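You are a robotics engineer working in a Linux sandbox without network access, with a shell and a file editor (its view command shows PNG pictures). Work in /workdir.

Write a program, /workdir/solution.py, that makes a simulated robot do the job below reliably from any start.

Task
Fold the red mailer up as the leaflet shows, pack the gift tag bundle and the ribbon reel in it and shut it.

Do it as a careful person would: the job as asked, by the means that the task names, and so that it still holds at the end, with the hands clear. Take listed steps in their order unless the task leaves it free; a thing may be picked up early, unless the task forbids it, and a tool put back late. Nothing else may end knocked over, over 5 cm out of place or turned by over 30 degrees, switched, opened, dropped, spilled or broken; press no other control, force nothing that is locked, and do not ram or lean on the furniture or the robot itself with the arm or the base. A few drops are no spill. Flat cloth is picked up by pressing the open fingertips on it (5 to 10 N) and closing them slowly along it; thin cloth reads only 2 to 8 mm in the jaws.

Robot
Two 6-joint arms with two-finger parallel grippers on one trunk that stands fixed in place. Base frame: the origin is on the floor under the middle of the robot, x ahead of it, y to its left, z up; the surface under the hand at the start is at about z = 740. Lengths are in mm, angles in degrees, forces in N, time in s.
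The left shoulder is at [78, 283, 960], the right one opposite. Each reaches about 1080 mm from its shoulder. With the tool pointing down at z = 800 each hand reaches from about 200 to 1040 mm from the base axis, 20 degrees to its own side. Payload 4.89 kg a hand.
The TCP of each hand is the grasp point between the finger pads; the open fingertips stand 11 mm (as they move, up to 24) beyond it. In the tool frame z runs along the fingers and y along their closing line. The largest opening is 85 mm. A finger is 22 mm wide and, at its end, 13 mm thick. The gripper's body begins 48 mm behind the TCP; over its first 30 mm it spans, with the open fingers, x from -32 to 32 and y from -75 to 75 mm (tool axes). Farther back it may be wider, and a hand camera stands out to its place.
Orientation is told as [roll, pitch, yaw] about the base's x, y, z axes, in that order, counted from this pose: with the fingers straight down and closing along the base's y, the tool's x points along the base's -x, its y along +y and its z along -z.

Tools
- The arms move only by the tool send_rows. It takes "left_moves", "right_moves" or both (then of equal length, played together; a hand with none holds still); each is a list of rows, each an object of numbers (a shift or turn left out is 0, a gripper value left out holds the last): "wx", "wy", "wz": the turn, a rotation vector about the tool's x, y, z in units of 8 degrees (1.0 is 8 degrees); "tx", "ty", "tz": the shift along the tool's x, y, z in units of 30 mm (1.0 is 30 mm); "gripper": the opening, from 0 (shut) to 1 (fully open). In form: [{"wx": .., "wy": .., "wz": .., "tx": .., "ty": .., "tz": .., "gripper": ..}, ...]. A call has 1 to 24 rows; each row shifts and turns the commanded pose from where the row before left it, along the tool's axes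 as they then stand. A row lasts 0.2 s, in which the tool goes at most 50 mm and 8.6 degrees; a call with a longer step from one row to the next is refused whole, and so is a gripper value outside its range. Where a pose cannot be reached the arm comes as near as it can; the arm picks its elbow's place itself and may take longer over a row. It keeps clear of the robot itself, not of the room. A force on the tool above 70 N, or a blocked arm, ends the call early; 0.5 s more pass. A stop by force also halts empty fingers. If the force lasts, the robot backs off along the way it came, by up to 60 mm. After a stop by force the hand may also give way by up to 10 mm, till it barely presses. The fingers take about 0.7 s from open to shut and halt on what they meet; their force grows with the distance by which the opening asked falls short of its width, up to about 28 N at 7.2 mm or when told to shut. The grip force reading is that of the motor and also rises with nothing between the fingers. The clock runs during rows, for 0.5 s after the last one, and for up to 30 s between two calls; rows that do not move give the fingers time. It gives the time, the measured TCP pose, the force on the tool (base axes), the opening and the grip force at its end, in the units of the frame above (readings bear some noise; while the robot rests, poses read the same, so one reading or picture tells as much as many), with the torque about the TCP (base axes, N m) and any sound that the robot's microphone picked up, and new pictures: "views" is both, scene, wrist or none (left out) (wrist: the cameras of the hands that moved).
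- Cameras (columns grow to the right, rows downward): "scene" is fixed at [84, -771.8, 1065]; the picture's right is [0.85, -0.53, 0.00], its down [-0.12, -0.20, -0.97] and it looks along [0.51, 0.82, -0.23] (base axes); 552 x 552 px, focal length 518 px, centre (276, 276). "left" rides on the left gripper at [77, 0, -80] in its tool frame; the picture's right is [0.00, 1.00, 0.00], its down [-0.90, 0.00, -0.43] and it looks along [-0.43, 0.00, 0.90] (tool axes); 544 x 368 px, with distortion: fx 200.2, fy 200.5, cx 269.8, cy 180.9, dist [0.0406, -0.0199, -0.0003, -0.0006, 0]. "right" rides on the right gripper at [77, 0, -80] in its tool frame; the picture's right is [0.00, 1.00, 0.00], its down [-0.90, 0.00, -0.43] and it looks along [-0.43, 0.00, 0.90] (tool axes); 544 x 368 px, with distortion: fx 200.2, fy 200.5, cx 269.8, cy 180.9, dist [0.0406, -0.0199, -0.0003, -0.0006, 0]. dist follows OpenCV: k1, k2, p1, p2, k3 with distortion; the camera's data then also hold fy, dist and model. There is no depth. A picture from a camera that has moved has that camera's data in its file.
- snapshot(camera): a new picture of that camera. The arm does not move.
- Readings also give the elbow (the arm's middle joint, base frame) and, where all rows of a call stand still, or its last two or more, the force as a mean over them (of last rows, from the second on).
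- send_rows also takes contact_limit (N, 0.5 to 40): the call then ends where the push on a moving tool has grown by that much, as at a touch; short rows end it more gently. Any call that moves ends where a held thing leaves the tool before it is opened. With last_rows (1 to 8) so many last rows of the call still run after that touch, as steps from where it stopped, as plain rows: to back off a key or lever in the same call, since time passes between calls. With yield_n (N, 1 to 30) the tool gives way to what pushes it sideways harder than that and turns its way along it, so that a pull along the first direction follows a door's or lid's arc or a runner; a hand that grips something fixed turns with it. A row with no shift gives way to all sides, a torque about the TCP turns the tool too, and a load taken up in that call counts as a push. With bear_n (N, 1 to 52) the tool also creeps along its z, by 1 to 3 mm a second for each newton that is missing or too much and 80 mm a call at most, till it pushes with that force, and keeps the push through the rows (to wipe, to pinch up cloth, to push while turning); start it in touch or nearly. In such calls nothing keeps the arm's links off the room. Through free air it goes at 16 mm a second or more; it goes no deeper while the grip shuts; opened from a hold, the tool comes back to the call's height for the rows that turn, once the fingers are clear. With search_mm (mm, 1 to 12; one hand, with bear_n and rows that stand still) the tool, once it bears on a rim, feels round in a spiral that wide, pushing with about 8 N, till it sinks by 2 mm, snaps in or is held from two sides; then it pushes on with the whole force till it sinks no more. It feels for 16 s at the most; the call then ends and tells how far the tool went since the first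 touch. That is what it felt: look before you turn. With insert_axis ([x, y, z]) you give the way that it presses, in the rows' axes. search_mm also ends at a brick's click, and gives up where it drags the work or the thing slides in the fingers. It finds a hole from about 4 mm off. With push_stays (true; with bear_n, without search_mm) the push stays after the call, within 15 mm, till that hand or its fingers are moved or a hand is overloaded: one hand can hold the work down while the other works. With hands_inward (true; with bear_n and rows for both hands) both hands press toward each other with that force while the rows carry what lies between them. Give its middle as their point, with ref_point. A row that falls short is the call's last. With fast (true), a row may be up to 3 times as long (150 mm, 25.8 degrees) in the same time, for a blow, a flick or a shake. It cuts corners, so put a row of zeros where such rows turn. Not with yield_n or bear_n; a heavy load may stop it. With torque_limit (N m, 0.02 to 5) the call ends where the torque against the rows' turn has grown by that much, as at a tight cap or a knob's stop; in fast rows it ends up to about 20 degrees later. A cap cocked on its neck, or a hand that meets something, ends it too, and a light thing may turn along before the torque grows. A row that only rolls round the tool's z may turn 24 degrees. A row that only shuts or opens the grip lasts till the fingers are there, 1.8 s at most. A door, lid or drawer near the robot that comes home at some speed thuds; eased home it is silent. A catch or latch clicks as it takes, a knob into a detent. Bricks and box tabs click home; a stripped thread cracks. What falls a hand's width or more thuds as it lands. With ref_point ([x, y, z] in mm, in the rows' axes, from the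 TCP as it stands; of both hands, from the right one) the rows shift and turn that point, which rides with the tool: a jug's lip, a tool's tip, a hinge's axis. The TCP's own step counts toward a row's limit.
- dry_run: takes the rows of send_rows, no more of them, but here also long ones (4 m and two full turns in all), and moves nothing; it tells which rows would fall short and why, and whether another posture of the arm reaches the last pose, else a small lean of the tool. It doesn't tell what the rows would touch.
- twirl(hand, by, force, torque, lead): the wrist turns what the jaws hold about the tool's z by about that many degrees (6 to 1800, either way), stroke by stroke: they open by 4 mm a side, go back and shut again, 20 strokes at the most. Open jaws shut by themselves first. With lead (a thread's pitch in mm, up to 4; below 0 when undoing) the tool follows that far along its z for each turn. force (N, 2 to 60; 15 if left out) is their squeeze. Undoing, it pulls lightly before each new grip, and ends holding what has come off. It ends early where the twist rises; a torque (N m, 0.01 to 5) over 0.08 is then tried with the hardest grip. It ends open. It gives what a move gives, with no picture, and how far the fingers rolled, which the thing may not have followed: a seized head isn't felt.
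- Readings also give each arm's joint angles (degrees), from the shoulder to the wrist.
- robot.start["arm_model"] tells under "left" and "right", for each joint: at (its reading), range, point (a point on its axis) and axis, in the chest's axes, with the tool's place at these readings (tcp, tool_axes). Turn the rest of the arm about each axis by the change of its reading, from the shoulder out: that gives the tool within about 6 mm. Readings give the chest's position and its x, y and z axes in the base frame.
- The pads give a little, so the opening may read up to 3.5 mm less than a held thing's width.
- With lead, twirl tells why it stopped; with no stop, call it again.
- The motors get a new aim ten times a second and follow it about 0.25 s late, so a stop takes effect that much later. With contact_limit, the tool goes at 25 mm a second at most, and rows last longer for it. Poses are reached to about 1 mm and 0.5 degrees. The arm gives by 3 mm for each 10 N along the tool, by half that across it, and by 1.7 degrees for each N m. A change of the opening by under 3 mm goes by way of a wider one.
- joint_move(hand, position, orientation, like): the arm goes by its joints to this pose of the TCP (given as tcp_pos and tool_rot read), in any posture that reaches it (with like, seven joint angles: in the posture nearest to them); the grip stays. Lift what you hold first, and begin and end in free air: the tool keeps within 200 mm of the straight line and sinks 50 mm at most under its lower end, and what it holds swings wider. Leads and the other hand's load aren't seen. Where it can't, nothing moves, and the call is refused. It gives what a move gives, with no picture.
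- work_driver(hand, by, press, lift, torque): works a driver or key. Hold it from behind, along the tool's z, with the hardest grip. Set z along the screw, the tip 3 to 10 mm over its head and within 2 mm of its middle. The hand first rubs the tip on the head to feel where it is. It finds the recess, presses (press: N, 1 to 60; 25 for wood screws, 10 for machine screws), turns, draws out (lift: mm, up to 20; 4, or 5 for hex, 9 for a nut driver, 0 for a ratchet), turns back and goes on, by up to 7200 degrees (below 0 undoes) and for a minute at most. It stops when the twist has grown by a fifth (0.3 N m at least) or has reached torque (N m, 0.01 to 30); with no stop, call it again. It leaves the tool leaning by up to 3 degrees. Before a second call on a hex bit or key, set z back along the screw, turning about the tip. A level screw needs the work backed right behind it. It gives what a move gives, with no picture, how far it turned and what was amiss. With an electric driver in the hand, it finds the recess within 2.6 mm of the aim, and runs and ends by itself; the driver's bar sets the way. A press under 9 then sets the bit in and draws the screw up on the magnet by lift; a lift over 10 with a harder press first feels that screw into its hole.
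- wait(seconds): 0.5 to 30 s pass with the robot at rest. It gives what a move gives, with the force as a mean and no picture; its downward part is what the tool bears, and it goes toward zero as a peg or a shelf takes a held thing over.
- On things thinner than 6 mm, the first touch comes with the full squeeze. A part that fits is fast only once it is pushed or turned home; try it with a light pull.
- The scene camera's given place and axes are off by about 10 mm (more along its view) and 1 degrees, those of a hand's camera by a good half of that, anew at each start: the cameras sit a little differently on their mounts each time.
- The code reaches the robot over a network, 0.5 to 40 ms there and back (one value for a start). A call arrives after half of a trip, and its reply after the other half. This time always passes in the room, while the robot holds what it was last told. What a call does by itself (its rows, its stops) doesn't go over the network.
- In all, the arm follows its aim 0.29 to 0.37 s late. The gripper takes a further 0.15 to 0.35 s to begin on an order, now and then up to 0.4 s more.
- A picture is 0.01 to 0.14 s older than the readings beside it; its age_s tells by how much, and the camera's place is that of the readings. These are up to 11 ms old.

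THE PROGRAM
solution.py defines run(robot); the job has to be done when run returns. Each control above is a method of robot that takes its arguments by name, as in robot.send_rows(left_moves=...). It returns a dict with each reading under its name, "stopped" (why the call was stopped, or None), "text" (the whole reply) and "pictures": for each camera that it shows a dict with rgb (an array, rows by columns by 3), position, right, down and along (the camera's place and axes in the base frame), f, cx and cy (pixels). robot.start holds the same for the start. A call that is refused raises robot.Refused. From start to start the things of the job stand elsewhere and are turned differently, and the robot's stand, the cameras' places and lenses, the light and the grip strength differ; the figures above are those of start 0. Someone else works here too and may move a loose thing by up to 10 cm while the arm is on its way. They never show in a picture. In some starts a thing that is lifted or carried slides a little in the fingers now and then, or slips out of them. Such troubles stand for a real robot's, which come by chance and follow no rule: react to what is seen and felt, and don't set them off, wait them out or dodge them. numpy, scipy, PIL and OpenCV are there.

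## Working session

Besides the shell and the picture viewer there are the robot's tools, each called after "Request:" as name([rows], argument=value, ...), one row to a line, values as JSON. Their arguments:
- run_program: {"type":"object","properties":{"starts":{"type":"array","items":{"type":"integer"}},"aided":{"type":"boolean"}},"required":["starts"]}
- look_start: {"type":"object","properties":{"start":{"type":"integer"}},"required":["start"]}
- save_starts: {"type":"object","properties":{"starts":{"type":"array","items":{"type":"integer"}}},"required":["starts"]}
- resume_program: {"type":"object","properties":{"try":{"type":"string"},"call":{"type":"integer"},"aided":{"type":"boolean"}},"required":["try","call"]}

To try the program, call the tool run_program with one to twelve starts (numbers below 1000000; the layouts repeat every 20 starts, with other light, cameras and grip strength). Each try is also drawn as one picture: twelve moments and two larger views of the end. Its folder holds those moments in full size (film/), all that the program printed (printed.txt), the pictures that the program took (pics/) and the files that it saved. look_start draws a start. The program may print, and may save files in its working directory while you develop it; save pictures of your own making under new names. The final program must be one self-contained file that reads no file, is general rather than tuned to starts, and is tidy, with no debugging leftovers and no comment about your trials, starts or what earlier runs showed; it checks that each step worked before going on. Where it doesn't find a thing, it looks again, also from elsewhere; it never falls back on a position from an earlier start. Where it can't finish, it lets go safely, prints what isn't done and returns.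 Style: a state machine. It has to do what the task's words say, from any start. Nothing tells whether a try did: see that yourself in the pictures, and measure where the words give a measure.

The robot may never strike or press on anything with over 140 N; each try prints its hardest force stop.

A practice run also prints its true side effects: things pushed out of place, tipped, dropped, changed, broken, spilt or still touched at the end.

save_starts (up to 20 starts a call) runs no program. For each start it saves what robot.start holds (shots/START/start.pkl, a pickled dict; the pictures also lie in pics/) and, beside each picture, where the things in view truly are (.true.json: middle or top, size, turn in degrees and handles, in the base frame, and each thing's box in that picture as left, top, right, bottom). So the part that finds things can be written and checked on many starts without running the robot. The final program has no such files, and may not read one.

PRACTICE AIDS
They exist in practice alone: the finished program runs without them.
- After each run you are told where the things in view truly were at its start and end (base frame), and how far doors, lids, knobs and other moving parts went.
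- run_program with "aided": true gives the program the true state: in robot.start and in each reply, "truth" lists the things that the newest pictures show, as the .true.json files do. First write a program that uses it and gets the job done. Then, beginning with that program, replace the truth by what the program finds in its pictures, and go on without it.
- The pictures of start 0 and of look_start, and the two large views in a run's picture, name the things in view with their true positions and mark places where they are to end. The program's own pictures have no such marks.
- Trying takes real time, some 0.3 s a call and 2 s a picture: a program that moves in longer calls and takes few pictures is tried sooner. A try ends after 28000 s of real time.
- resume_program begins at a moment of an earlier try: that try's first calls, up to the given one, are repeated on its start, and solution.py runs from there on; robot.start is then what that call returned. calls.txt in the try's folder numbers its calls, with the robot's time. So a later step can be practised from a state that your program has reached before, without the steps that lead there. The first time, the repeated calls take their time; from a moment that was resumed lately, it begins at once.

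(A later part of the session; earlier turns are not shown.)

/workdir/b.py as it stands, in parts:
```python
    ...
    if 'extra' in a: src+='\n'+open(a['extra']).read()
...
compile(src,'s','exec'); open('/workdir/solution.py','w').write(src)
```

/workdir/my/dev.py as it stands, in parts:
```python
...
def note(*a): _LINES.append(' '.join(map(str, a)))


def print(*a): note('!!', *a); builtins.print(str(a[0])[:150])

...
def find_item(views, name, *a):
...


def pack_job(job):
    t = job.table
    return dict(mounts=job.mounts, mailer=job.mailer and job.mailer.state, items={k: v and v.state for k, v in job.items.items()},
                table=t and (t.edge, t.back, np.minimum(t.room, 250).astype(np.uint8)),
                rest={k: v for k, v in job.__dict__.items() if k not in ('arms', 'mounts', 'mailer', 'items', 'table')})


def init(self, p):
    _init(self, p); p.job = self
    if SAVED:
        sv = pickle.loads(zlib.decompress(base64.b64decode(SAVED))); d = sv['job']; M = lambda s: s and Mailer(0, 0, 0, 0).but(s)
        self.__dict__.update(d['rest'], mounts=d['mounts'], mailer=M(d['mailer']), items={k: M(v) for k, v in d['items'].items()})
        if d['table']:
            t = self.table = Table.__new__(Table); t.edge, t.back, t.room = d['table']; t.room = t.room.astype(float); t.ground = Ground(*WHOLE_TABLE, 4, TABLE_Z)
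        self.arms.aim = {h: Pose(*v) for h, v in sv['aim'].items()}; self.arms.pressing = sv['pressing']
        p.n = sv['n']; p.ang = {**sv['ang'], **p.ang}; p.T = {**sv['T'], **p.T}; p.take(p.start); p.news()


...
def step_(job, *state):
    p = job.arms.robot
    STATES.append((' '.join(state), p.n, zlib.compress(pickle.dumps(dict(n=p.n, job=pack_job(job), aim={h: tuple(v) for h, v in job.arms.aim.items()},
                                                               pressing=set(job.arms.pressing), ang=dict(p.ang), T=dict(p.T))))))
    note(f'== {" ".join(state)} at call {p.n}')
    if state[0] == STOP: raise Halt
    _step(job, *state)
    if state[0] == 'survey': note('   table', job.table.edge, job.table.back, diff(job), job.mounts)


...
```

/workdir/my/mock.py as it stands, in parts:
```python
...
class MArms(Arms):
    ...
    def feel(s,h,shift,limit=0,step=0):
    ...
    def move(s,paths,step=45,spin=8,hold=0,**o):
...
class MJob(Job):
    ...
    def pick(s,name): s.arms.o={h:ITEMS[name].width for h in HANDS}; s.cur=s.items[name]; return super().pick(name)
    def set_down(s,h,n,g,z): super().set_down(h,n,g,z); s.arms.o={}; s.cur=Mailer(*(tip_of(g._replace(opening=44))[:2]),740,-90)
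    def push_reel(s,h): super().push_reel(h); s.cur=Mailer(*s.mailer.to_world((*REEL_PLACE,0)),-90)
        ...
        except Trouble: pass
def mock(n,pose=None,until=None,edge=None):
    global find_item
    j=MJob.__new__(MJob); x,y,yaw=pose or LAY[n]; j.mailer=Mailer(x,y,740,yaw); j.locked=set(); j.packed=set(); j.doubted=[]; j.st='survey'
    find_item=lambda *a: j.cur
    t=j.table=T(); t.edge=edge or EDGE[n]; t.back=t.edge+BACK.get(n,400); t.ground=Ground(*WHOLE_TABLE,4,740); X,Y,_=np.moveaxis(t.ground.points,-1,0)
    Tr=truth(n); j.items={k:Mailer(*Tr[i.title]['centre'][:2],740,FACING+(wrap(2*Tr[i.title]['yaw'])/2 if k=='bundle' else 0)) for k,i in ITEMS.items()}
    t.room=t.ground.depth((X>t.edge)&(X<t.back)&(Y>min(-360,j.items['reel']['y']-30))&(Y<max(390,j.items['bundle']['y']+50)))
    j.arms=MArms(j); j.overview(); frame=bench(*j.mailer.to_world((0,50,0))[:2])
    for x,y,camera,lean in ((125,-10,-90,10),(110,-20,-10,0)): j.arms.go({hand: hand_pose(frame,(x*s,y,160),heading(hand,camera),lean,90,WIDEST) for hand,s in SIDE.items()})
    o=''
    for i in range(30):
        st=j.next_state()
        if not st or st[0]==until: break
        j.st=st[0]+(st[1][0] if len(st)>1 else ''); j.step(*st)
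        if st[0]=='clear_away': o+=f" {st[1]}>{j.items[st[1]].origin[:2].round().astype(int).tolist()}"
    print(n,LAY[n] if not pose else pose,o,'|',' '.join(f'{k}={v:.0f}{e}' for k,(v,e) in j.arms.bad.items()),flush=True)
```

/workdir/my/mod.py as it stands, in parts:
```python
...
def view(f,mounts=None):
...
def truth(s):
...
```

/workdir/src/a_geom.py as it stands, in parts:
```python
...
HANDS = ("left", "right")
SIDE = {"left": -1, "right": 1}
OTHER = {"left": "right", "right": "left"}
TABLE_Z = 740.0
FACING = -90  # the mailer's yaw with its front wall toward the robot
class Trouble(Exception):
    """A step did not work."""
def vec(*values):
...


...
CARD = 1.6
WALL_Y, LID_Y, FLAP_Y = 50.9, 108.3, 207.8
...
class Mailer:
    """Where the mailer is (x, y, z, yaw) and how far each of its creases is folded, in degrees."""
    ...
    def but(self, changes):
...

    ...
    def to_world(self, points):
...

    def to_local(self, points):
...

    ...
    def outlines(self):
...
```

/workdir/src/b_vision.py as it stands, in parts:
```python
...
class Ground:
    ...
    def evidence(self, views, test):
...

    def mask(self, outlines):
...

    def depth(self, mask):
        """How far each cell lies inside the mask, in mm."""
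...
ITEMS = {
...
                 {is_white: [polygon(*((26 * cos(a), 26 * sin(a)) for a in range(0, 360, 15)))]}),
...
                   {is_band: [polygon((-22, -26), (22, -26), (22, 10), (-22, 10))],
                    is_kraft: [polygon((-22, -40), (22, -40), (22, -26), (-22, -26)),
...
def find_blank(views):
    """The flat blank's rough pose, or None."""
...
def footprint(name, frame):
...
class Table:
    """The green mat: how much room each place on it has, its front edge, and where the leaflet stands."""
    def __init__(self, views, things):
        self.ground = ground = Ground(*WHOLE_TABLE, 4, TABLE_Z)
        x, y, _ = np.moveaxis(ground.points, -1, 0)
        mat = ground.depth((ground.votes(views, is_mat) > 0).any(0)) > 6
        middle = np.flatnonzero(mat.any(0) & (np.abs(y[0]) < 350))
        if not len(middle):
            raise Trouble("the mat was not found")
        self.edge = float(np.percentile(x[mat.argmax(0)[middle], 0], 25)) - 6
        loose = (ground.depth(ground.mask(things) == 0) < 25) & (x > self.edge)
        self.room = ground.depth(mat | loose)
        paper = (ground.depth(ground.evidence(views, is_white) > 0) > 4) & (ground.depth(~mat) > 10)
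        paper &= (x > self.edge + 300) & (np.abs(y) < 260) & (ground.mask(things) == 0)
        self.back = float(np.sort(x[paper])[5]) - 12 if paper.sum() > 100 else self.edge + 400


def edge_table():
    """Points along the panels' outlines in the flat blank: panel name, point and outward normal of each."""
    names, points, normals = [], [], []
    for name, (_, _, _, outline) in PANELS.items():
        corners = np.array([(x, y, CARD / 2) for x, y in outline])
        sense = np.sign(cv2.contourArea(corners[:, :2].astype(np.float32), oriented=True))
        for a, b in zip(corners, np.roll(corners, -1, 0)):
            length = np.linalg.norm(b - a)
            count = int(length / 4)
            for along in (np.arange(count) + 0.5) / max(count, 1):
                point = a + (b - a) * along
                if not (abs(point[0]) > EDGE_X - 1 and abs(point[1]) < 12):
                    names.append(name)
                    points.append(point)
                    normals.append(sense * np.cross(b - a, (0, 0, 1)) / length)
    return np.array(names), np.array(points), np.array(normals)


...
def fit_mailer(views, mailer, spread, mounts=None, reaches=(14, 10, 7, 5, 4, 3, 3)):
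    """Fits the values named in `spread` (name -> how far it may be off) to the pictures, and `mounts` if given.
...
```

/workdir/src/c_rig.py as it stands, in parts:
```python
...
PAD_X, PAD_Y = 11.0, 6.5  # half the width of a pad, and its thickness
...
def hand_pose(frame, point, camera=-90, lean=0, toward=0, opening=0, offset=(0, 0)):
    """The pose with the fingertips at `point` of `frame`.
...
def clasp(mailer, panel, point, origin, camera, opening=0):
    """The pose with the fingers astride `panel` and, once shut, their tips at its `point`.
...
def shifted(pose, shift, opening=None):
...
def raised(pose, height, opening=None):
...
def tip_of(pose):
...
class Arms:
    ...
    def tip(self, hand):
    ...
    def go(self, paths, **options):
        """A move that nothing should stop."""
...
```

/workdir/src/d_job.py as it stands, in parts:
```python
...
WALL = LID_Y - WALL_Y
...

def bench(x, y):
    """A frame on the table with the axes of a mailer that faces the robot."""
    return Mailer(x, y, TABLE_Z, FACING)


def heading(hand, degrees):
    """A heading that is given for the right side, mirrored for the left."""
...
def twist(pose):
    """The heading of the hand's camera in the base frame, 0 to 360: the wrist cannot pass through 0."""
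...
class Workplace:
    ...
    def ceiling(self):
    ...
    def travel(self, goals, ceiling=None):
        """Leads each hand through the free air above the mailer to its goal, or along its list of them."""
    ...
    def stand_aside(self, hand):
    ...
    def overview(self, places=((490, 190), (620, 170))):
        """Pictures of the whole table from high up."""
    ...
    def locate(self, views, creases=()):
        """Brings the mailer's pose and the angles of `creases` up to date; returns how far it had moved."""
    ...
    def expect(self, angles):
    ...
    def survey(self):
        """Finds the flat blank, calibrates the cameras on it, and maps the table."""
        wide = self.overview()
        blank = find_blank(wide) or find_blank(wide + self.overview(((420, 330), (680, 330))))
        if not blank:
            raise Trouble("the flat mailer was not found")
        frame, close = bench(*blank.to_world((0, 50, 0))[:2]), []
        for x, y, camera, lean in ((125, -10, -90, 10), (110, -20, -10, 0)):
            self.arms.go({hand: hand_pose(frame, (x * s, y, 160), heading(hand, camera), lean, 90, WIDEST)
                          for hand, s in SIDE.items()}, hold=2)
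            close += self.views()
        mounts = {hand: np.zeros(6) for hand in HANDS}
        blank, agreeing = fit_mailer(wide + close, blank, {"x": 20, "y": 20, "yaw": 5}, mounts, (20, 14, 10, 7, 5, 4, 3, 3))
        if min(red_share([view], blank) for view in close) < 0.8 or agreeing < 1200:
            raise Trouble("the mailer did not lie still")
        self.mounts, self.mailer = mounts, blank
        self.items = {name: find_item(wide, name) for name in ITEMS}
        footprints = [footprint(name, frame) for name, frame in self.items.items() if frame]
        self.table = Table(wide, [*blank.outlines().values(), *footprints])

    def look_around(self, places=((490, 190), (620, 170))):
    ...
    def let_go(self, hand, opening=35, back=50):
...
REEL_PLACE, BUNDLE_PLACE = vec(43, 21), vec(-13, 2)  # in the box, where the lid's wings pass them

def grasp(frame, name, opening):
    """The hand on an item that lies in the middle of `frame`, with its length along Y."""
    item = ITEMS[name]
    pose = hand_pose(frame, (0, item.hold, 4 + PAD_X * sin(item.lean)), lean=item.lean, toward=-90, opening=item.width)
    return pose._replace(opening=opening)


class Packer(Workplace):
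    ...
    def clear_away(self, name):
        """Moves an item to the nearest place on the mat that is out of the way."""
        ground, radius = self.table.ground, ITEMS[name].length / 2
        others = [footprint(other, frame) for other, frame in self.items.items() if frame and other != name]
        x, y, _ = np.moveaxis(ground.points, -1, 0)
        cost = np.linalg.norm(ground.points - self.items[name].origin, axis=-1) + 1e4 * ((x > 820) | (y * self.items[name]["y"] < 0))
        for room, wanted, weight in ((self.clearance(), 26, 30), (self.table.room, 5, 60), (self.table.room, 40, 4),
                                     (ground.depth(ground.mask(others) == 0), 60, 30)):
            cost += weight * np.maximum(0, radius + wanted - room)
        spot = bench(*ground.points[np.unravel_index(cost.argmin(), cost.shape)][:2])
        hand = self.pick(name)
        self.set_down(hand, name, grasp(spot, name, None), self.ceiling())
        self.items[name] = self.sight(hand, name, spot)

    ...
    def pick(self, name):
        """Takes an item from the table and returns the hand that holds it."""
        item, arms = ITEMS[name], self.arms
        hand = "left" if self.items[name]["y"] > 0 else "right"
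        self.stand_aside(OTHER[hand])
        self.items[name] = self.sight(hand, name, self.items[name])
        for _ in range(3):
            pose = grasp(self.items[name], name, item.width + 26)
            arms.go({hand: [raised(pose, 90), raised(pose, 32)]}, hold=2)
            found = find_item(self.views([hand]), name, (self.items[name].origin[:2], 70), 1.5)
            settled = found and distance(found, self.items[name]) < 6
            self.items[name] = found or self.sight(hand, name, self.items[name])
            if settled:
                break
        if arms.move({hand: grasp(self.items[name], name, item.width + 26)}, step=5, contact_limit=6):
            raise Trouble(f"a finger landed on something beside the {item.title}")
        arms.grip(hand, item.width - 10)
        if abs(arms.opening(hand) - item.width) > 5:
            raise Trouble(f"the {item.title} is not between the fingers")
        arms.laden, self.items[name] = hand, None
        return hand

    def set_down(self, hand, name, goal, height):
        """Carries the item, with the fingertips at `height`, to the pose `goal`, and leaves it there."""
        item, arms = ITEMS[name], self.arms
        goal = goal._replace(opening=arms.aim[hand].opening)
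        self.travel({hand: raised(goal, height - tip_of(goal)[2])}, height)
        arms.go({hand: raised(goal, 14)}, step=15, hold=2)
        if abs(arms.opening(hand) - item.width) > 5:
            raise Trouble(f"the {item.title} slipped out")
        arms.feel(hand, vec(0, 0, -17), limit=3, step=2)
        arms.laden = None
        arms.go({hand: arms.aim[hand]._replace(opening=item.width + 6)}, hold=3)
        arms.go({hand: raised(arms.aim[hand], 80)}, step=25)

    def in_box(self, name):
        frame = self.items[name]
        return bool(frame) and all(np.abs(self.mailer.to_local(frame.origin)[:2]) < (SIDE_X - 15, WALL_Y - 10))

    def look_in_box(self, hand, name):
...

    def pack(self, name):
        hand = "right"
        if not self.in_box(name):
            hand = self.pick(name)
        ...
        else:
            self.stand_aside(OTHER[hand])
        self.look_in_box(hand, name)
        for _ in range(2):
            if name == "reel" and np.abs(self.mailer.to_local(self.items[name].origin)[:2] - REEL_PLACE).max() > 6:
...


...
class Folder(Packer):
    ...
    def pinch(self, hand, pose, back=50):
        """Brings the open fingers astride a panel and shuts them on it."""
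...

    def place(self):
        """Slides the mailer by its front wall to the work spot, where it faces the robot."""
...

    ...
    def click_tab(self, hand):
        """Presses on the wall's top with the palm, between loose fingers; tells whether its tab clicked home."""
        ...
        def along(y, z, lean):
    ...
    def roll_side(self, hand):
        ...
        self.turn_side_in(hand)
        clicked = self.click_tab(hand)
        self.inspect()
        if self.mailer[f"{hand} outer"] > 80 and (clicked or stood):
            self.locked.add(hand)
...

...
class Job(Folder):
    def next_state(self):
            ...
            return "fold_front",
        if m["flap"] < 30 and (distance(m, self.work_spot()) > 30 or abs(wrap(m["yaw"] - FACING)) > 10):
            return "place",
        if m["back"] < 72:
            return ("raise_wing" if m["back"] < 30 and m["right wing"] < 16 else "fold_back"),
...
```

```bash
cd /workdir && python3 - <<'E'
s=open('src/b_vision.py').read()
a=s.index('        paper = (ground.depth(ground.evidence'); b=s.index('def edge_table')
s=s[:a]+'''        white = (ground.depth(ground.evidence(views, is_white) > 0) > 4) & ~mat & (x > self.edge + 200) & (np.abs(y) < 330)
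        _, labels, stats, _ = cv2.connectedComponentsWithStats(white.astype(np.uint8))
        self.leaflet = white & (stats[labels, cv2.CC_STAT_AREA] > 200)
        self.back = float(x[self.leaflet & (np.abs(y) < 260)].min(initial=self.edge + 500)) - 6

    def snag(self, mailer):
        """The point of the leaflet's foot at which it stands on the mailer or touches it, or None."""
        x, y, _ = np.moveaxis(self.ground.points, -1, 0)
        near = self.leaflet & (self.ground.depth(self.ground.mask(mailer.outlines().values()) == 0) < 11)
        if not near.any():
            return None
        middle = np.median(y[near])
        return bench(x[self.leaflet & (np.abs(y - middle) < 14)].min(initial=x[near].max()) - 6, middle)


'''+s[b:]
open('src/b_vision.py','w').write(s)
s=open('src/d_job.py').read()
t='''def bench(x, y):
    """A frame on the table with the axes of a mailer that faces the robot."""
    return Mailer(x, y, TABLE_Z, FACING)


'''
s=s.replace(t,'')
g=open('src/a_geom.py').read()+'\n\n'+t.rstrip()+'\n'; open('src/a_geom.py','w').write(g)
s=s.replace('''        self.items = {name: find_item(wide, name) for name in ITEMS}
        footprints = [footprint(name, frame) for name, frame in self.items.items() if frame]
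        self.table = Table(wide, [*blank.outlines().values(), *footprints])
''','''        self.map_table(wide)

    def map_table(self, views):
        self.items = {name: find_item(views, name) for name in ITEMS}
        footprints = [footprint(name, frame) for name, frame in self.items.items() if frame]
        self.table = Table(views, [*self.mailer.outlines().values(), *footprints])
''')
s=s.replace('''    def place(self):''','''    def free_mailer(self):
        """Draws the mailer out from under the leaflet's stand, which the other hand keeps from coming along."""
        m, foot = self.mailer.but({"front": 86}), self.table.snag(self.mailer)
        keeper = "left" if 2 * foot["y"] > m["y"] else "right"
        puller = OTHER[keeper]
        s = 1 if m.to_local(vec(60, -420 * SIDE[puller], TABLE_Z))[0] > 0 else -1
        pose = min((clasp(m, "front", (40 * s, -WALL_Y - 30), -90 + 28 * s, camera, 35) for camera in (1, -1)),
                   key=lambda pose: abs(twist(pose) - 180))
        stop = hand_pose(foot, (0, -3, 10), lean=20, toward=heading(keeper, 0), offset=(-PAD_X, 0))
        self.stand_aside(keeper)
        self.pinch(puller, pose)
        self.travel({keeper: raised(stop, 35)})
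        self.arms.feel(keeper, vec(0, 0, -35), limit=3, step=3)
        pull = max(outline[:, 0].max() for outline in m.outlines().values()) - foot["x"] + 35
        self.arms.go({puller: shifted(self.arms.aim[puller], vec(-pull, 0, 0))}, step=5)
        self.mailer = self.mailer.but({"x": m["x"] - pull})
        self.let_go(puller)
        views = self.overview()
        self.locate(views)
        self.map_table(views)

    def place(self):''')
s=s.replace('''        if m["flap"] < 30 and (distance''','''        if m["back"] < 30 and self.table.snag(m):
            return "free_mailer",
        if m["flap"] < 30 and (distance''').replace('if m["back"] < 72:','if m["back"] < 65:')
a=s.index('    def set_down'); b=s.index('    def in_box')
s=s[:a]+'''    def carry(self, hand, name, goals, height):
        """Carries the item, with the fingertips at `height`, to over each of the poses `goals`."""
        opening = self.arms.aim[hand].opening
        self.travel({hand: [raised(goal, height - tip_of(goal)[2], opening) for goal in goals]}, height)
        self.check_hold(hand, name)

    def check_hold(self, hand, name):
        if abs(self.arms.opening(hand) - ITEMS[name].width) > 5:
            raise Trouble(f"the {ITEMS[name].title} is not between the fingers")

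    def set_down(self, hand, name, goal):
        """Lowers the item to the pose `goal`, or till it rests, and leaves it there."""
        arms = self.arms
        arms.move({hand: raised(goal, -3, arms.aim[hand].opening)}, step=3, contact_limit=3)
        self.check_hold(hand, name)
        if arms.tip(hand)[2] > tip_of(goal)[2] + 25:
            arms.go({hand: raised(arms.aim[hand], 25)})
            raise Trouble(f"the {ITEMS[name].title} met something on its way down")
        arms.laden = None
        arms.go({hand: arms.aim[hand]._replace(opening=ITEMS[name].width + 6)}, hold=3)
        arms.go({hand: raised(arms.aim[hand], 80)}, step=25)

'''+s[b:]
s=s.replace('''        self.set_down(hand, name, grasp(spot, name, None), self.ceiling())
''','''        self.carry(hand, name, [grasp(spot, name)], self.ceiling())
        self.set_down(hand, name, grasp(spot, name))
''').replace('''def grasp(frame, name, opening):''','''def grasp(frame, name, spare=0):''').replace("return pose._replace(opening=opening)","return pose._replace(opening=item.width + spare)").replace("name, item.width + 26)","name, 26)")
s=s.replace('''        if abs(arms.opening(hand) - item.width) > 5:
            raise Trouble(f"the {item.title} is not between the fingers")
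''','''        self.check_hold(hand, name)
''')
a=s.index('    def pack(self'); b=s.index('        self.look_in_box(hand, name)\n        for _')
s=s[:a]+'''    def put_in(self, name):
        """Brings an item in over a side wall, ahead of the lid and its wings; returns the hand that did so."""
        def over(x, y):
            return grasp(Mailer(*self.mailer.to_world((x, y, CARD)), self.mailer["yaw"]), name)

        hand = self.pick(name)
        x, y = (3, REEL_PLACE[1]) if name == "reel" else BUNDLE_PLACE
        self.locate(self.views([OTHER[hand]]))
        self.carry(hand, name, [over(210 * SIDE[hand], -10), over(x, -10), over(x, y)], TABLE_Z + WALL + 22)
        self.locate(self.views())
        self.carry(hand, name, [over(x, y)], TABLE_Z + WALL + 18)
        self.set_down(hand, name, over(x, y))
        return hand

    def pack(self, name):
        hand = "right"
        if self.in_box(name):
            self.stand_aside("left")
        else:
            hand = self.put_in(name)
'''+s[b:]
s=s.replace('''        clicked = self.click_tab(hand)
''','''        clicked = self.click_tab(hand)
        self.expect({"back": 83})
''')
open('src/d_job.py','w').write(s)
s=open('my/dev.py').read()
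s=s.replace("np.minimum(t.room, 250).astype(np.uint8))","np.minimum(t.room, 250).astype(np.uint8), t.leaflet)").replace("t.edge, t.back, t.room = d['table'];","t.edge, t.back, t.room, t.leaflet = (*d['table'], np.zeros(d['table'][2].shape, bool))[:4];")
s=s.replace("if state[0] == 'survey': note(","if state[0] in ('survey', 'free_mailer'): note(")
open('my/dev.py','w').write(s)
s=open('my/mock.py').read()
s=s.replace("def set_down(s,h,n,g,z): super().set_down(h,n,g,z)","def map_table(s,v): pass\n    def set_down(s,h,n,g): super().set_down(h,n,g)").replace("def mock(n,pose=None,until=None,edge=None):","def mock(n,pose=None,until=None,edge=None,table=None):").replace("    j.arms=MArms(j);","    t.snag=lambda m: None\n    if table: j.table=table\n    j.arms=MArms(j);")
open('my/mock.py','w').write(s)
E
cat > my/x.py <<'E'
exec(open('/workdir/my/mock.py').read())
for s in range(20,30):
    vs=[view(f) for f in sorted(glob.glob(f'runs/012_start{s}/pics/0*t.png'))]
    m=find_blank(vs[:4]); m,n=fit_mailer(vs,m,{"x":20,"y":20,"yaw":5},{h:np.zeros(6) for h in HANDS},(20,14,10,7,5,4,3,3))
    T_=truth(s); th=list(m.outlines().values())+[footprint(k,Mailer(*T_[i.title]['centre'],T_[i.title]['yaw']-90)) for k,i in ITEMS.items()]
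    tb=Table(vs[:4],th); f=tb.snag(m); print(s,tb.edge,tb.back,f and f.origin,'z',T_['red mailer']['centre'][2],T_['red mailer']['tilt'])
    if f: mock(s-20,until='raise_wing',table=tb)
print([(n,truth(n)['red mailer']['tilt']) for n in range(10,20)])
E
time python3 my/x.py
```

```text
20 442.0 870.0 [918. 204. 740.] z 742.0 0
0 (680, 227, -99)  bundle>[500, 416] | free_mailer/free_mailer:lleaf=-32pad free_mailer/overview:lleaf=-9pad
21 346.0 726.0 None z 741.0 0
22 394.0 818.0 None z 741.0 0
23 442.0 934.0 None z 741.0 0
24 394.0 858.0 None z 741.0 0
25 318.0 750.0 [754. -88. 740.] z 741.0 0
5 (514, -97, -88)  bundle>[452, 296] | free_mailer/free_mailer:rleaf=4pad
26 442.0 906.0 None z 741.0 0
27 494.0 914.0 None z 741.0 0
28 314.0 750.0 None z 741.0 0
29 446.0 902.0 None z 741.0 0
[(10, 0), (11, 0), (12, 0), (13, 0), (14, 0), (15, 0), (16, 0), (17, 0), (18, 0), (19, 0)]
real	0m53.231s
user	0m50.:00s
sys	0m1.522s
```

```bash
cd /workdir; ls; wc -l src/*; cat b.py; cat src/a_geom.py
```

```text
L
S
b.py
my
pics
runs
shots
solution.py
src
start0
  127 src/a_geom.py
  358 src/b_vision.py
  160 src/c_rig.py
  757 src/d_job.py
 1402 total
#!/usr/bin/env python3
"""b.py final | b.py [stop=S] [from=RUN_startN:CALL] [extra=file]"""
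import sys,glob,pickle,base64
src=''.join(open(f).read() for f in sorted(glob.glob('/workdir/src/[a-z]_*.py')))
a=dict((x.split('=',1)+[True])[:2] for x in sys.argv[1:])
if 'final' not in a:
    saved=''
    if 'from' in a:
        r,n=a['from'].split(':'); d=glob.glob(f'/workdir/runs/{r}*')[0]
        S=[s for s in pickle.load(open(d+'/states.pkl','rb')) if s[1]==int(n)][0]
        saved=base64.b64encode(S[2]).decode(); print('resume',d.split('/')[-1],S[:2])
    if 'extra' in a: src+='\n'+open(a['extra']).read()
    src+=f"\nSTOP={a.get('stop')!r}\nSAVED={saved!r}\n"+open('/workdir/my/dev.py').read()
compile(src,'s','exec'); open('/workdir/solution.py','w').write(src)
import re
from collections import Counter, namedtuple
from functools import partial

import cv2
import numpy as np
from scipy.ndimage import map_coordinates
from scipy.spatial.transform import Rotation

HANDS = ("left", "right")
SIDE = {"left": -1, "right": 1}
OTHER = {"left": "right", "right": "left"}
TABLE_Z = 740.0
FACING = -90  # the mailer's yaw with its front wall toward the robot


class Trouble(Exception):
    """A step did not work."""


def vec(*values):
    return np.array(values, float)


def sin(degrees):
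    return np.sin(np.radians(degrees))


def cos(degrees):
    return np.cos(np.radians(degrees))


def wrap(degrees):
    return (degrees + 180) % 360 - 180


def turn(axis, degrees):
    axis = np.eye(3)["xyz".index(axis)] if isinstance(axis, str) else vec(*axis)
    return cv2.Rodrigues(axis / np.linalg.norm(axis) * np.radians(degrees))[0]


# ------------------------------------------------------------------------------------------------ the mailer
# Mailer frame: origin on the table under the middle of the base, X to the right, Y toward the lid, Z up.
CARD = 1.6
WALL_Y, LID_Y, FLAP_Y = 50.9, 108.3, 207.8
SIDE_X, TOP_X, INNER_X, EDGE_X = 80.9, 137.9, 142.7, 198.3
EAR_X, WING_X, WING_EDGE_X = 78.5, 72.5, 121.4


def panel_table():
    """name -> (parent, point on the crease, crease axis, outline in the flat blank)"""
    def symmetric(half):
        return half + [(-x, y) for x, y in reversed(half) if x]

    ear = [(EAR_X, 52.7), (120.8, 52.7), (125.4, 57.7), (125.4, 90.6), (100.5, 105), (EAR_X, 106.6)]
    wing = [(WING_X, 110.5), (81, 112), (89, 115.3), (97, 121), (105, 129), (113.5, 140), (WING_EDGE_X, 152.4),
            (WING_EDGE_X, 185.8), (WING_X, 203.3)]
    front = [(0, -97.5), (7.4, -100.6), (10.5, -108.2), (EAR_X, -108.2), (EAR_X, -WALL_Y)]
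    flap = [(68.3, FLAP_Y), (68.3, 237.3), (66.2, 247.3), (57.5, 256.5), (46.8, 259.2)]
    table = {
        "base": (None, None, None, symmetric([(SIDE_X, -WALL_Y), (SIDE_X, WALL_Y)])),
        "front": ("base", (0, -WALL_Y), (-1, 0), symmetric(front)),
        "back": ("base", (0, WALL_Y), (1, 0), symmetric([(EAR_X, WALL_Y), (EAR_X, LID_Y)])),
        "lid": ("back", (0, LID_Y), (1, 0), symmetric([(WING_X, LID_Y), (WING_X, FLAP_Y)])),
        "flap": ("lid", (0, FLAP_Y), (1, 0), symmetric(flap)),
    }
    for hand, s in SIDE.items():
        for name, parent, outline in (
                ("front ear", "front", [(x, -y) for x, y in ear]),
                ("back ear", "back", ear),
                ("outer", "base", [(SIDE_X, -52.2), (TOP_X, -52.2), (TOP_X, 52.2), (SIDE_X, 52.2)]),
                ("top", f"{hand} outer", [(TOP_X, -48.8), (INNER_X, -48.8), (INNER_X, 48.8), (TOP_X, 48.8)]),
                ("inner", f"{hand} top", [(INNER_X, -48.7), (EDGE_X, -45.8), (EDGE_X, 45.8), (INNER_X, 48.7)]),
                ("wing", "lid", wing)):
            table[f"{hand} {name}"] = (parent, (s * outline[0][0], 0), (0, -s), [(s * x, y) for x, y in outline])
    return table


PANELS = panel_table()


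class Mailer:
    """Where the mailer is (x, y, z, yaw) and how far each of its creases is folded, in degrees."""

    def __init__(self, x, y, z, yaw):
        self.state = {"x": x, "y": y, "z": z, "yaw": yaw, **{name: 0.0 for name in PANELS if name != "base"}}

    def __getitem__(self, key):
        return self.state[key]

    def but(self, changes):
        other = Mailer(0, 0, 0, 0)
        other.state = {**self.state, **changes}
        return other

    @property
    def origin(self):
        return vec(self["x"], self["y"], self["z"])

    @property
    def axes(self):
        return turn("z", self["yaw"])

    def to_world(self, points):
        return np.asarray(points, float) @ self.axes.T + self.origin

    def to_local(self, points):
        return (np.asarray(points, float) - self.origin) @ self.axes

    def frames(self):
        """name -> (R, t), which take a point of the flat blank to where it now is in the base frame."""
        frames = {"base": (self.axes, self.origin)}
        for name, (parent, point, axis, _) in PANELS.items():
            if parent:
                R, t = frames[parent]
                fold, pivot = turn((*axis, 0), self[name]), vec(*point, CARD / 2)
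                frames[name] = (R @ fold, t + R @ (pivot - fold @ pivot))
        return frames

    def outlines(self):
        return {name: np.array([(x, y, CARD / 2) for x, y in PANELS[name][3]]) @ R.T + t
                for name, (R, t) in self.frames().items()}


def bench(x, y):
    """A frame on the table with the axes of a mailer that faces the robot."""
    return Mailer(x, y, TABLE_Z, FACING)
```

```bash
cd /workdir; cat src/b_vision.py
```

```text
# ------------------------------------------------------------------------------------------------ seeing
MAX_SLANT = 1.65  # squared tangent of the widest angle at which the lens model is trusted
MAT = vec(150, 175, 135)


def balanced(rgb):
    """The picture with its brightness and colour cast set so that the green mat has the colour MAT."""
    rgb = np.asarray(rgb, np.float32)
    green = 2 * rgb[..., 1] / (rgb[..., 0] + rgb[..., 2] + 1)
    mat = rgb[(green > 1.07) & (green < 1.25) & (rgb.min(-1) > 70)]
    return rgb * (MAT / np.median(mat, 0)).astype(np.float32) if len(mat) > 3000 else rgb


class View:
    """A hand camera's picture. `mount` (3 shifts in mm, 3 turns in degrees) corrects the camera's given pose."""

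    def __init__(self, hand, picture, mount):
        self.hand, self.picture = hand, picture
        self.rgb = balanced(picture["rgb"])
        self.signs = signs(self.rgb[::2, ::2])
        self.remount(mount)

    def remount(self, mount):
        u, _, vt = np.linalg.svd(np.array([self.picture[key] for key in ("right", "down", "along")], float).T)
        self.position = vec(*self.picture["position"]) + u @ vt @ mount[:3]
        self.axes = u @ vt @ cv2.Rodrigues(np.radians(mount[3:]))[0]

    def project(self, points):
        """Pixels of base-frame points, and whether each is in the picture."""
        c = self.picture
        local = (np.asarray(points, float) - self.position) @ self.axes
        depth = np.maximum(local[..., 2], 1)
        x, y = local[..., 0] / depth, local[..., 1] / depth
        slant = x * x + y * y
        k1, k2, p1, p2, k3 = c.get("dist", np.zeros(5))
        r2 = np.minimum(slant, 2.2)
        radial = 1 + r2 * (k1 + r2 * (k2 + r2 * k3))
        u = c["f"] * (x * radial + 2 * p1 * x * y + p2 * (r2 + 2 * x * x)) + c["cx"]
        v = c.get("fy", c["f"]) * (y * radial + p1 * (r2 + 2 * y * y) + 2 * p2 * x * y) + c["cy"]
        rows, columns = self.rgb.shape[:2]
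        seen = (slant < MAX_SLANT) & (u > 1) & (u < columns - 2) & (v > 1) & (v < rows - 2)
        return np.stack([u, v], -1), seen

    def colours(self, pixels):
        return np.stack([map_coordinates(self.rgb[..., i], [pixels[..., 1], pixels[..., 0]], order=1, mode="nearest")
                         for i in range(3)], -1)

    def colours_at(self, points):
        pixels, seen = self.project(points)
        return self.colours(pixels), seen


def redness(rgb):
    return (rgb[..., 0] - rgb[..., 1]) / (rgb[..., 0] + rgb[..., 1] + 20)


def hue(rgb, red, blue, least=40):
    """Where red and blue, as shares of green, lie within the given bounds and green is at least `least`."""
    r, g, b = np.moveaxis(rgb, -1, 0)
    return (g > least) & (r > red[0] * g) & (r < red[1] * g) & (b > blue[0] * g) & (b < blue[1] * g)


def is_red(rgb):
    return (redness(rgb) > 0.26) & (rgb[..., 2] < 1.1 * rgb[..., 1] + 8)


def is_mat(rgb):
    return hue(rgb, (0.78, 0.92), (0.68, 0.86), 85)


def is_white(rgb):
    r, g, b = np.moveaxis(rgb, -1, 0)
    return hue(rgb, (0.8, 1.1), (0.75, 1.1), 130) & (r + b > 1.74 * g) & (b < 1.15 * r)


def is_kraft(rgb):
    return hue(rgb, (1.08, 1.5), (0.42, 0.72), 60)


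def is_band(rgb):
    return hue(rgb, (0.3, 0.76), (0.45, 0.82))


def verdicts(rgb, test):
    """1 where the colour passes the test, -1 where it does not, and 0 where it is dark, as the fingers are."""
    return np.where(test(rgb), 1, -1 * (rgb.max(-1) > 90)).astype(np.float32)


def signs(rgb):
    return np.where(is_red(rgb), 1, np.where(is_mat(rgb), -1, -0.5 * is_white(rgb)))


class Ground:
    """A level grid, on which pictures from several places are laid together."""

    def __init__(self, middle, reach, cell, z):
        self.corner, self.cell = vec(*middle) - reach, cell
        xs, ys = (np.arange(low, high, cell) for low, high in zip(self.corner, vec(*middle) + reach))
        self.points = np.stack([*np.meshgrid(xs, ys, indexing="ij"), np.full((len(xs), len(ys)), z)], -1)

    def votes(self, views, test):
        """Each view's verdicts on the cells that it sees steeply enough to be free of glare."""
        votes = []
        for view in views:
            rgb, seen = view.colours_at(self.points)
            ray = view.position - self.points
            votes.append(verdicts(rgb, test) * (seen & (ray[..., 2] > 0.6 * np.linalg.norm(ray, axis=-1))))
        return np.array(votes)

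    def evidence(self, views, test):
        votes = self.votes(views, test)
        return votes.sum(0) / np.maximum(np.abs(votes).sum(0), 1)

    def mask(self, outlines):
        mask = np.zeros(self.points.shape[:2], np.uint8)
        for outline in outlines:
            cells = (outline[:, :2] - self.corner)[:, ::-1] / self.cell
            cv2.fillPoly(mask, [np.round(cells * 8).astype(np.int32)], 1, shift=3)
        return mask

    def depth(self, mask):
        """How far each cell lies inside the mask, in mm."""
        return np.minimum(cv2.distanceTransform(mask.astype(np.uint8), cv2.DIST_L2, 5), 1e3) * self.cell


def find_shape(views, ground, parts, yaws, rim):
    """Where a flat shape best covers its colours. `parts`: colour test -> outlines; `rim`: their borders' width.

    Returns a score, which is 1 for a perfect match, and the shape's frame."""
    reach = max(np.linalg.norm(outline[:, :2], axis=1).max() for part in parts.values() for outline in part) + rim
    stencil = Ground((0, 0), (np.ceil(reach / ground.cell) + 1e-3) * ground.cell, ground.cell, 0)
    stencil.corner = np.round(stencil.corner / ground.cell) * ground.cell
    layers = {test: cv2.GaussianBlur(ground.evidence(views, test), (0, 0), 0.7) for test in parts}
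    best = (-1, None)
    for yaw in yaws:
        score = 0
        for test, outlines in parts.items():
            shape = stencil.mask([outline @ turn("z", yaw).T for outline in outlines]) > 0
            inner, outer = shape & (stencil.depth(shape) <= rim), ~shape & (stencil.depth(~shape) <= rim)
            kernel = (shape / shape.sum() + inner / inner.sum() - 2 * outer / outer.sum()) / 4 / len(parts)
            score += cv2.filter2D(layers[test], -1, kernel.astype(np.float32), borderType=cv2.BORDER_CONSTANT)
        cell = np.unravel_index(score.argmax(), score.shape)
        if score[cell] > best[0]:
            best = (score[cell], Mailer(*ground.points[cell][:2], TABLE_Z, yaw))
    return best


def polygon(*corners):
    return np.array([(x, y, 0.0) for x, y in corners])


# hold: where along its length (Y) it is taken; lean: how far the hand then leans toward the robot;
# least: the lowest score of its parts that counts as a find.
Item = namedtuple("Item", "title width length height hold lean least parts")
ITEMS = {
    "reel": Item("ribbon reel", 52, 52, 18, 0, 12, 0.6,
                 {is_white: [polygon(*((26 * cos(a), 26 * sin(a)) for a in range(0, 360, 15)))]}),
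    "bundle": Item("gift tag bundle", 44, 80, 16, -18, 0, 0.4,
                   {is_band: [polygon((-22, -26), (22, -26), (22, 10), (-22, 10))],
                    is_kraft: [polygon((-22, -40), (22, -40), (22, -26), (-22, -26)),
                               polygon((-22, 10), (22, 10), (22, 30), (12, 40), (-12, 40), (-22, 30))]}),
}
WHOLE_TABLE = (620, 0), vec(440, 640)


def find_blank(views):
    """The flat blank's rough pose, or None."""
    parts = {is_red: list(Mailer(0, 0, 0, 0).outlines().values())}
    score, blank = find_shape(views, Ground(*WHOLE_TABLE, 4, TABLE_Z), parts, range(-180, 180, 4), 16)
    return blank if score > 0.5 else None


def find_item(views, name, area=WHOLE_TABLE, cell=3.0):
    """The frame of an item that lies flat, with its Y along the item and away from the robot, or None."""
    item = ITEMS[name]
    yaws = [FACING] if item.width == item.length else np.arange(-180, 180, 3 * cell)
    score, frame = find_shape(views, Ground(*area, cell, TABLE_Z + item.height), item.parts, yaws, 9)
    return frame.but({"yaw": FACING + wrap(2 * (frame["yaw"] - FACING)) / 2}) if score > item.least else None


def footprint(name, frame):
    x, y = ITEMS[name].width / 2, ITEMS[name].length / 2
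    return frame.to_world(polygon((-x, -y), (x, -y), (x, y), (-x, y)))


class Table:
    """The green mat: how much room each place on it has, its front edge, and where the leaflet stands."""

    def __init__(self, views, things):
        self.ground = ground = Ground(*WHOLE_TABLE, 4, TABLE_Z)
        x, y, _ = np.moveaxis(ground.points, -1, 0)
        mat = ground.depth((ground.votes(views, is_mat) > 0).any(0)) > 6
        middle = np.flatnonzero(mat.any(0) & (np.abs(y[0]) < 350))
        if not len(middle):
            raise Trouble("the mat was not found")
        self.edge = float(np.percentile(x[mat.argmax(0)[middle], 0], 25)) - 6
        loose = (ground.depth(ground.mask(things) == 0) < 25) & (x > self.edge)
        self.room = ground.depth(mat | loose)
        white = (ground.depth(ground.evidence(views, is_white) > 0) > 4) & ~mat & (x > self.edge + 200) & (np.abs(y) < 330)
        _, labels, stats, _ = cv2.connectedComponentsWithStats(white.astype(np.uint8))
        self.leaflet = white & (stats[labels, cv2.CC_STAT_AREA] > 200)
        self.back = float(x[self.leaflet & (np.abs(y) < 260)].min(initial=self.edge + 500)) - 6

    def snag(self, mailer):
        """The point of the leaflet's foot at which it stands on the mailer or touches it, or None."""
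        x, y, _ = np.moveaxis(self.ground.points, -1, 0)
        near = self.leaflet & (self.ground.depth(self.ground.mask(mailer.outlines().values()) == 0) < 11)
        if not near.any():
            return None
        middle = np.median(y[near])
        return bench(x[self.leaflet & (np.abs(y - middle) < 14)].min(initial=x[near].max()) - 6, middle)


def edge_table():
    """Points along the panels' outlines in the flat blank: panel name, point and outward normal of each."""
    names, points, normals = [], [], []
    for name, (_, _, _, outline) in PANELS.items():
        corners = np.array([(x, y, CARD / 2) for x, y in outline])
        sense = np.sign(cv2.contourArea(corners[:, :2].astype(np.float32), oriented=True))
        for a, b in zip(corners, np.roll(corners, -1, 0)):
            length = np.linalg.norm(b - a)
            count = int(length / 4)
            for along in (np.arange(count) + 0.5) / max(count, 1):
                point = a + (b - a) * along
                if not (abs(point[0]) > EDGE_X - 1 and abs(point[1]) < 12):
                    names.append(name)
                    points.append(point)
                    normals.append(sense * np.cross(b - a, (0, 0, 1)) / length)
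    return np.array(names), np.array(points), np.array(normals)


EDGE_PANELS, EDGE_POINTS, EDGE_NORMALS = edge_table()
EDGES_OF = {name: np.flatnonzero(EDGE_PANELS == name) for name in PANELS}


def edges(mailer):
    """The outline points in the base frame, with their outward normals and their panels' normals."""
    points, outward, faces = np.empty((3, *EDGE_POINTS.shape))
    for name, (R, t) in mailer.frames().items():
        own = EDGES_OF[name]
        points[own], outward[own], faces[own] = EDGE_POINTS[own] @ R.T + t, EDGE_NORMALS[own] @ R.T, R[:, 2]
    return points, outward, faces


DENSE_OUTLINES = {name: np.concatenate([np.linspace(a, b, int(np.linalg.norm(b - a) / 40) + 1, endpoint=False)
                                        for a, b in zip(outline, np.roll(outline, -1, 0))])
                  for name, outline in Mailer(0, 0, 0, 0).outlines().items()}
OUTLINE_ENDS = np.cumsum([len(outline) for outline in DENSE_OUTLINES.values()])[:-1]


def silhouettes(views, mailer, shrink=1):
    """The mailer's mask in each view, `shrink` times smaller than the picture."""
    points = np.concatenate([DENSE_OUTLINES[name] @ R.T + t for name, (R, t) in mailer.frames().items()])
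    for view in views:
        mask = np.zeros(view.rgb[::shrink, ::shrink].shape[:2], np.uint8)
        pixels = np.round(np.clip(view.project(points)[0], -2000, 2000) * 8 / shrink).astype(np.int32)
        for outline in np.split(pixels, OUTLINE_ENDS):
            cv2.fillPoly(mask, [outline], 1, shift=3)
        yield mask


def covered(views, mailer):
    """For each pixel that the mailer would cover: 1 if it is red, -1 if it is mat, and less for other colours."""
    return np.concatenate([view.signs[mask > 0] for view, mask in zip(views, silhouettes(views, mailer, 2))])


def red_share(views, mailer):
    inside = covered(views, mailer)
    return ((inside == 1).sum() + 1) / ((np.abs(inside) == 1).sum() + 1)


def search_mailer(views, mailer, creases=()):
    """Looks for a pose, and angles of `creases`, that explain the red in the pictures clearly better than `mailer`."""
    area = np.abs(covered(views, mailer)).sum()

    def best_of(first, others, margin=0.0):
        candidates = [first, *others]
        scores = [covered(views, candidate).sum() for candidate in candidates]
        return candidates[np.argmax(scores)] if max(scores) > scores[0] + margin * area else first

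    def refolded(best):
        for name in list(creases) * 2:
            best = best_of(best, [best.but({name: angle}) for angle in range(0, 97, 6)], 0.007)
        return best

    shifts = range(-100, 101, 50)
    moved = best_of(mailer, [mailer.but({"x": mailer["x"] + x, "y": mailer["y"] + y}) for x in shifts for y in shifts])
    for size in (24, 24, 24, 12, 12, 12, 6, 6, 6, 3, 3):
        for key, step in (("x", size), ("y", size), ("yaw", size / 2)):
            moved = best_of(moved, [moved.but({key: moved[key] + way * step}) for way in (-1, 1)])
    return best_of(refolded(mailer), [refolded(moved)], 0.06)


Match = namedtuple("Match", "index lift pixel normal")


def match_edges(view, mailer, reach):
    """Pairs points of the mailer's silhouette with the red border seen within `reach` pixels of each."""
    points, outward, faces = edges(mailer)
    lift = np.sign(((view.position - points) * faces).sum(1))[:, None] * CARD / 2
    points = points + lift * faces
    pixel, seen = view.project(points)
    tangent = view.project(points + np.cross(faces, outward))[0] - pixel
    normal = tangent[:, ::-1] * (1, -1) / (np.linalg.norm(tangent, axis=1)[:, None] + 1e-9)
    normal *= np.sign(((view.project(points + outward)[0] - pixel) * normal).sum(1))[:, None]
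    mask, = silhouettes([view], mailer)

    def covered(offset):
        return map_coordinates(mask, (pixel + offset * normal).T[::-1], order=0, mode="nearest") > 0

    index = np.flatnonzero(seen & covered(-3) & ~covered(2) & ~covered(4))
    steps = np.arange(-reach - 3, reach + 3.1, 0.5)
    rgb = view.colours(pixel[index, None] + steps[:, None] * normal[index, None])
    red, each = rgb[..., 0] - rgb[..., 1], np.arange(len(index))
    drop = (red[:, 4:-8] - red[:, 8:-4]) * (is_red(rgb[:, :-12]) & (redness(rgb[:, 12:]) < 0.1))
    at = (drop * (1 - 0.4 * np.abs(steps[6:-6]) / reach)).argmax(1) + 6
    inside, outside = red[each, at - 6], red[each, at + 6]
    share = sum(red[each, at + k] - outside for k in range(-5, 6)) / np.maximum(inside - outside, 1)
    found = pixel[index] + (steps[at] + (share - 5.5) / 2)[:, None] * normal[index]
    good = (drop[each, at - 6] > 15) & (rgb[each, at + 6, 1] > 1.25 * rgb[each, at - 6, 1] + 8)
    return Match(index[good], lift[index[good]], found[good], normal[index[good]])


def fit_mailer(views, mailer, spread, mounts=None, reaches=(14, 10, 7, 5, 4, 3, 3)):
    """Fits the values named in `spread` (name -> how far it may be off) to the pictures, and `mounts` if given.

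    Returns the fitted mailer and the number of edge points that agree with it."""
    keys, hands = list(spread), list(mounts or ())
    start = np.concatenate([[mailer[key] for key in keys], *(mounts[hand] for hand in hands)])
    prior = 1 / np.concatenate([list(spread.values()), [6, 6, 6, 0.7, 0.7, 0.7] * len(hands)])

    def apply(values):
        for hand, mount in zip(hands, values[len(keys):].reshape(-1, 6)):
            mounts[hand] = mount.copy()
        for view in views if hands else ():
            view.remount(mounts[view.hand])
        return mailer.but(dict(zip(keys, values)))

    def errors(values):
        points, _, faces = edges(apply(values))
        return np.concatenate([((view.project(points[m.index] + m.lift * faces[m.index])[0] - m.pixel) * m.normal).sum(1)
                               for view, m in zip(views, matches)])

    values = start.copy()
    for reach in reaches:
        matches = [match_edges(view, apply(values), reach) for view in views]
        error = errors(values)
        slope = np.stack([(errors(values + 0.01 * unit) - error) / 0.01 for unit in np.eye(len(values))], 1)
        step = np.zeros(len(values))
        for _ in range(8):
            weight = 1 / (1 + ((error + slope @ step) / (reach / 4)) ** 2)
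            step = -np.linalg.solve(slope.T @ (slope * weight[:, None]) + np.diag(prior ** 2),
                                    slope.T @ (error * weight) + prior ** 2 * (values - start))
        values = values + step
    agreeing = int((np.abs(errors(values)) < 1.2).sum())
    return apply(values), agreeing
```

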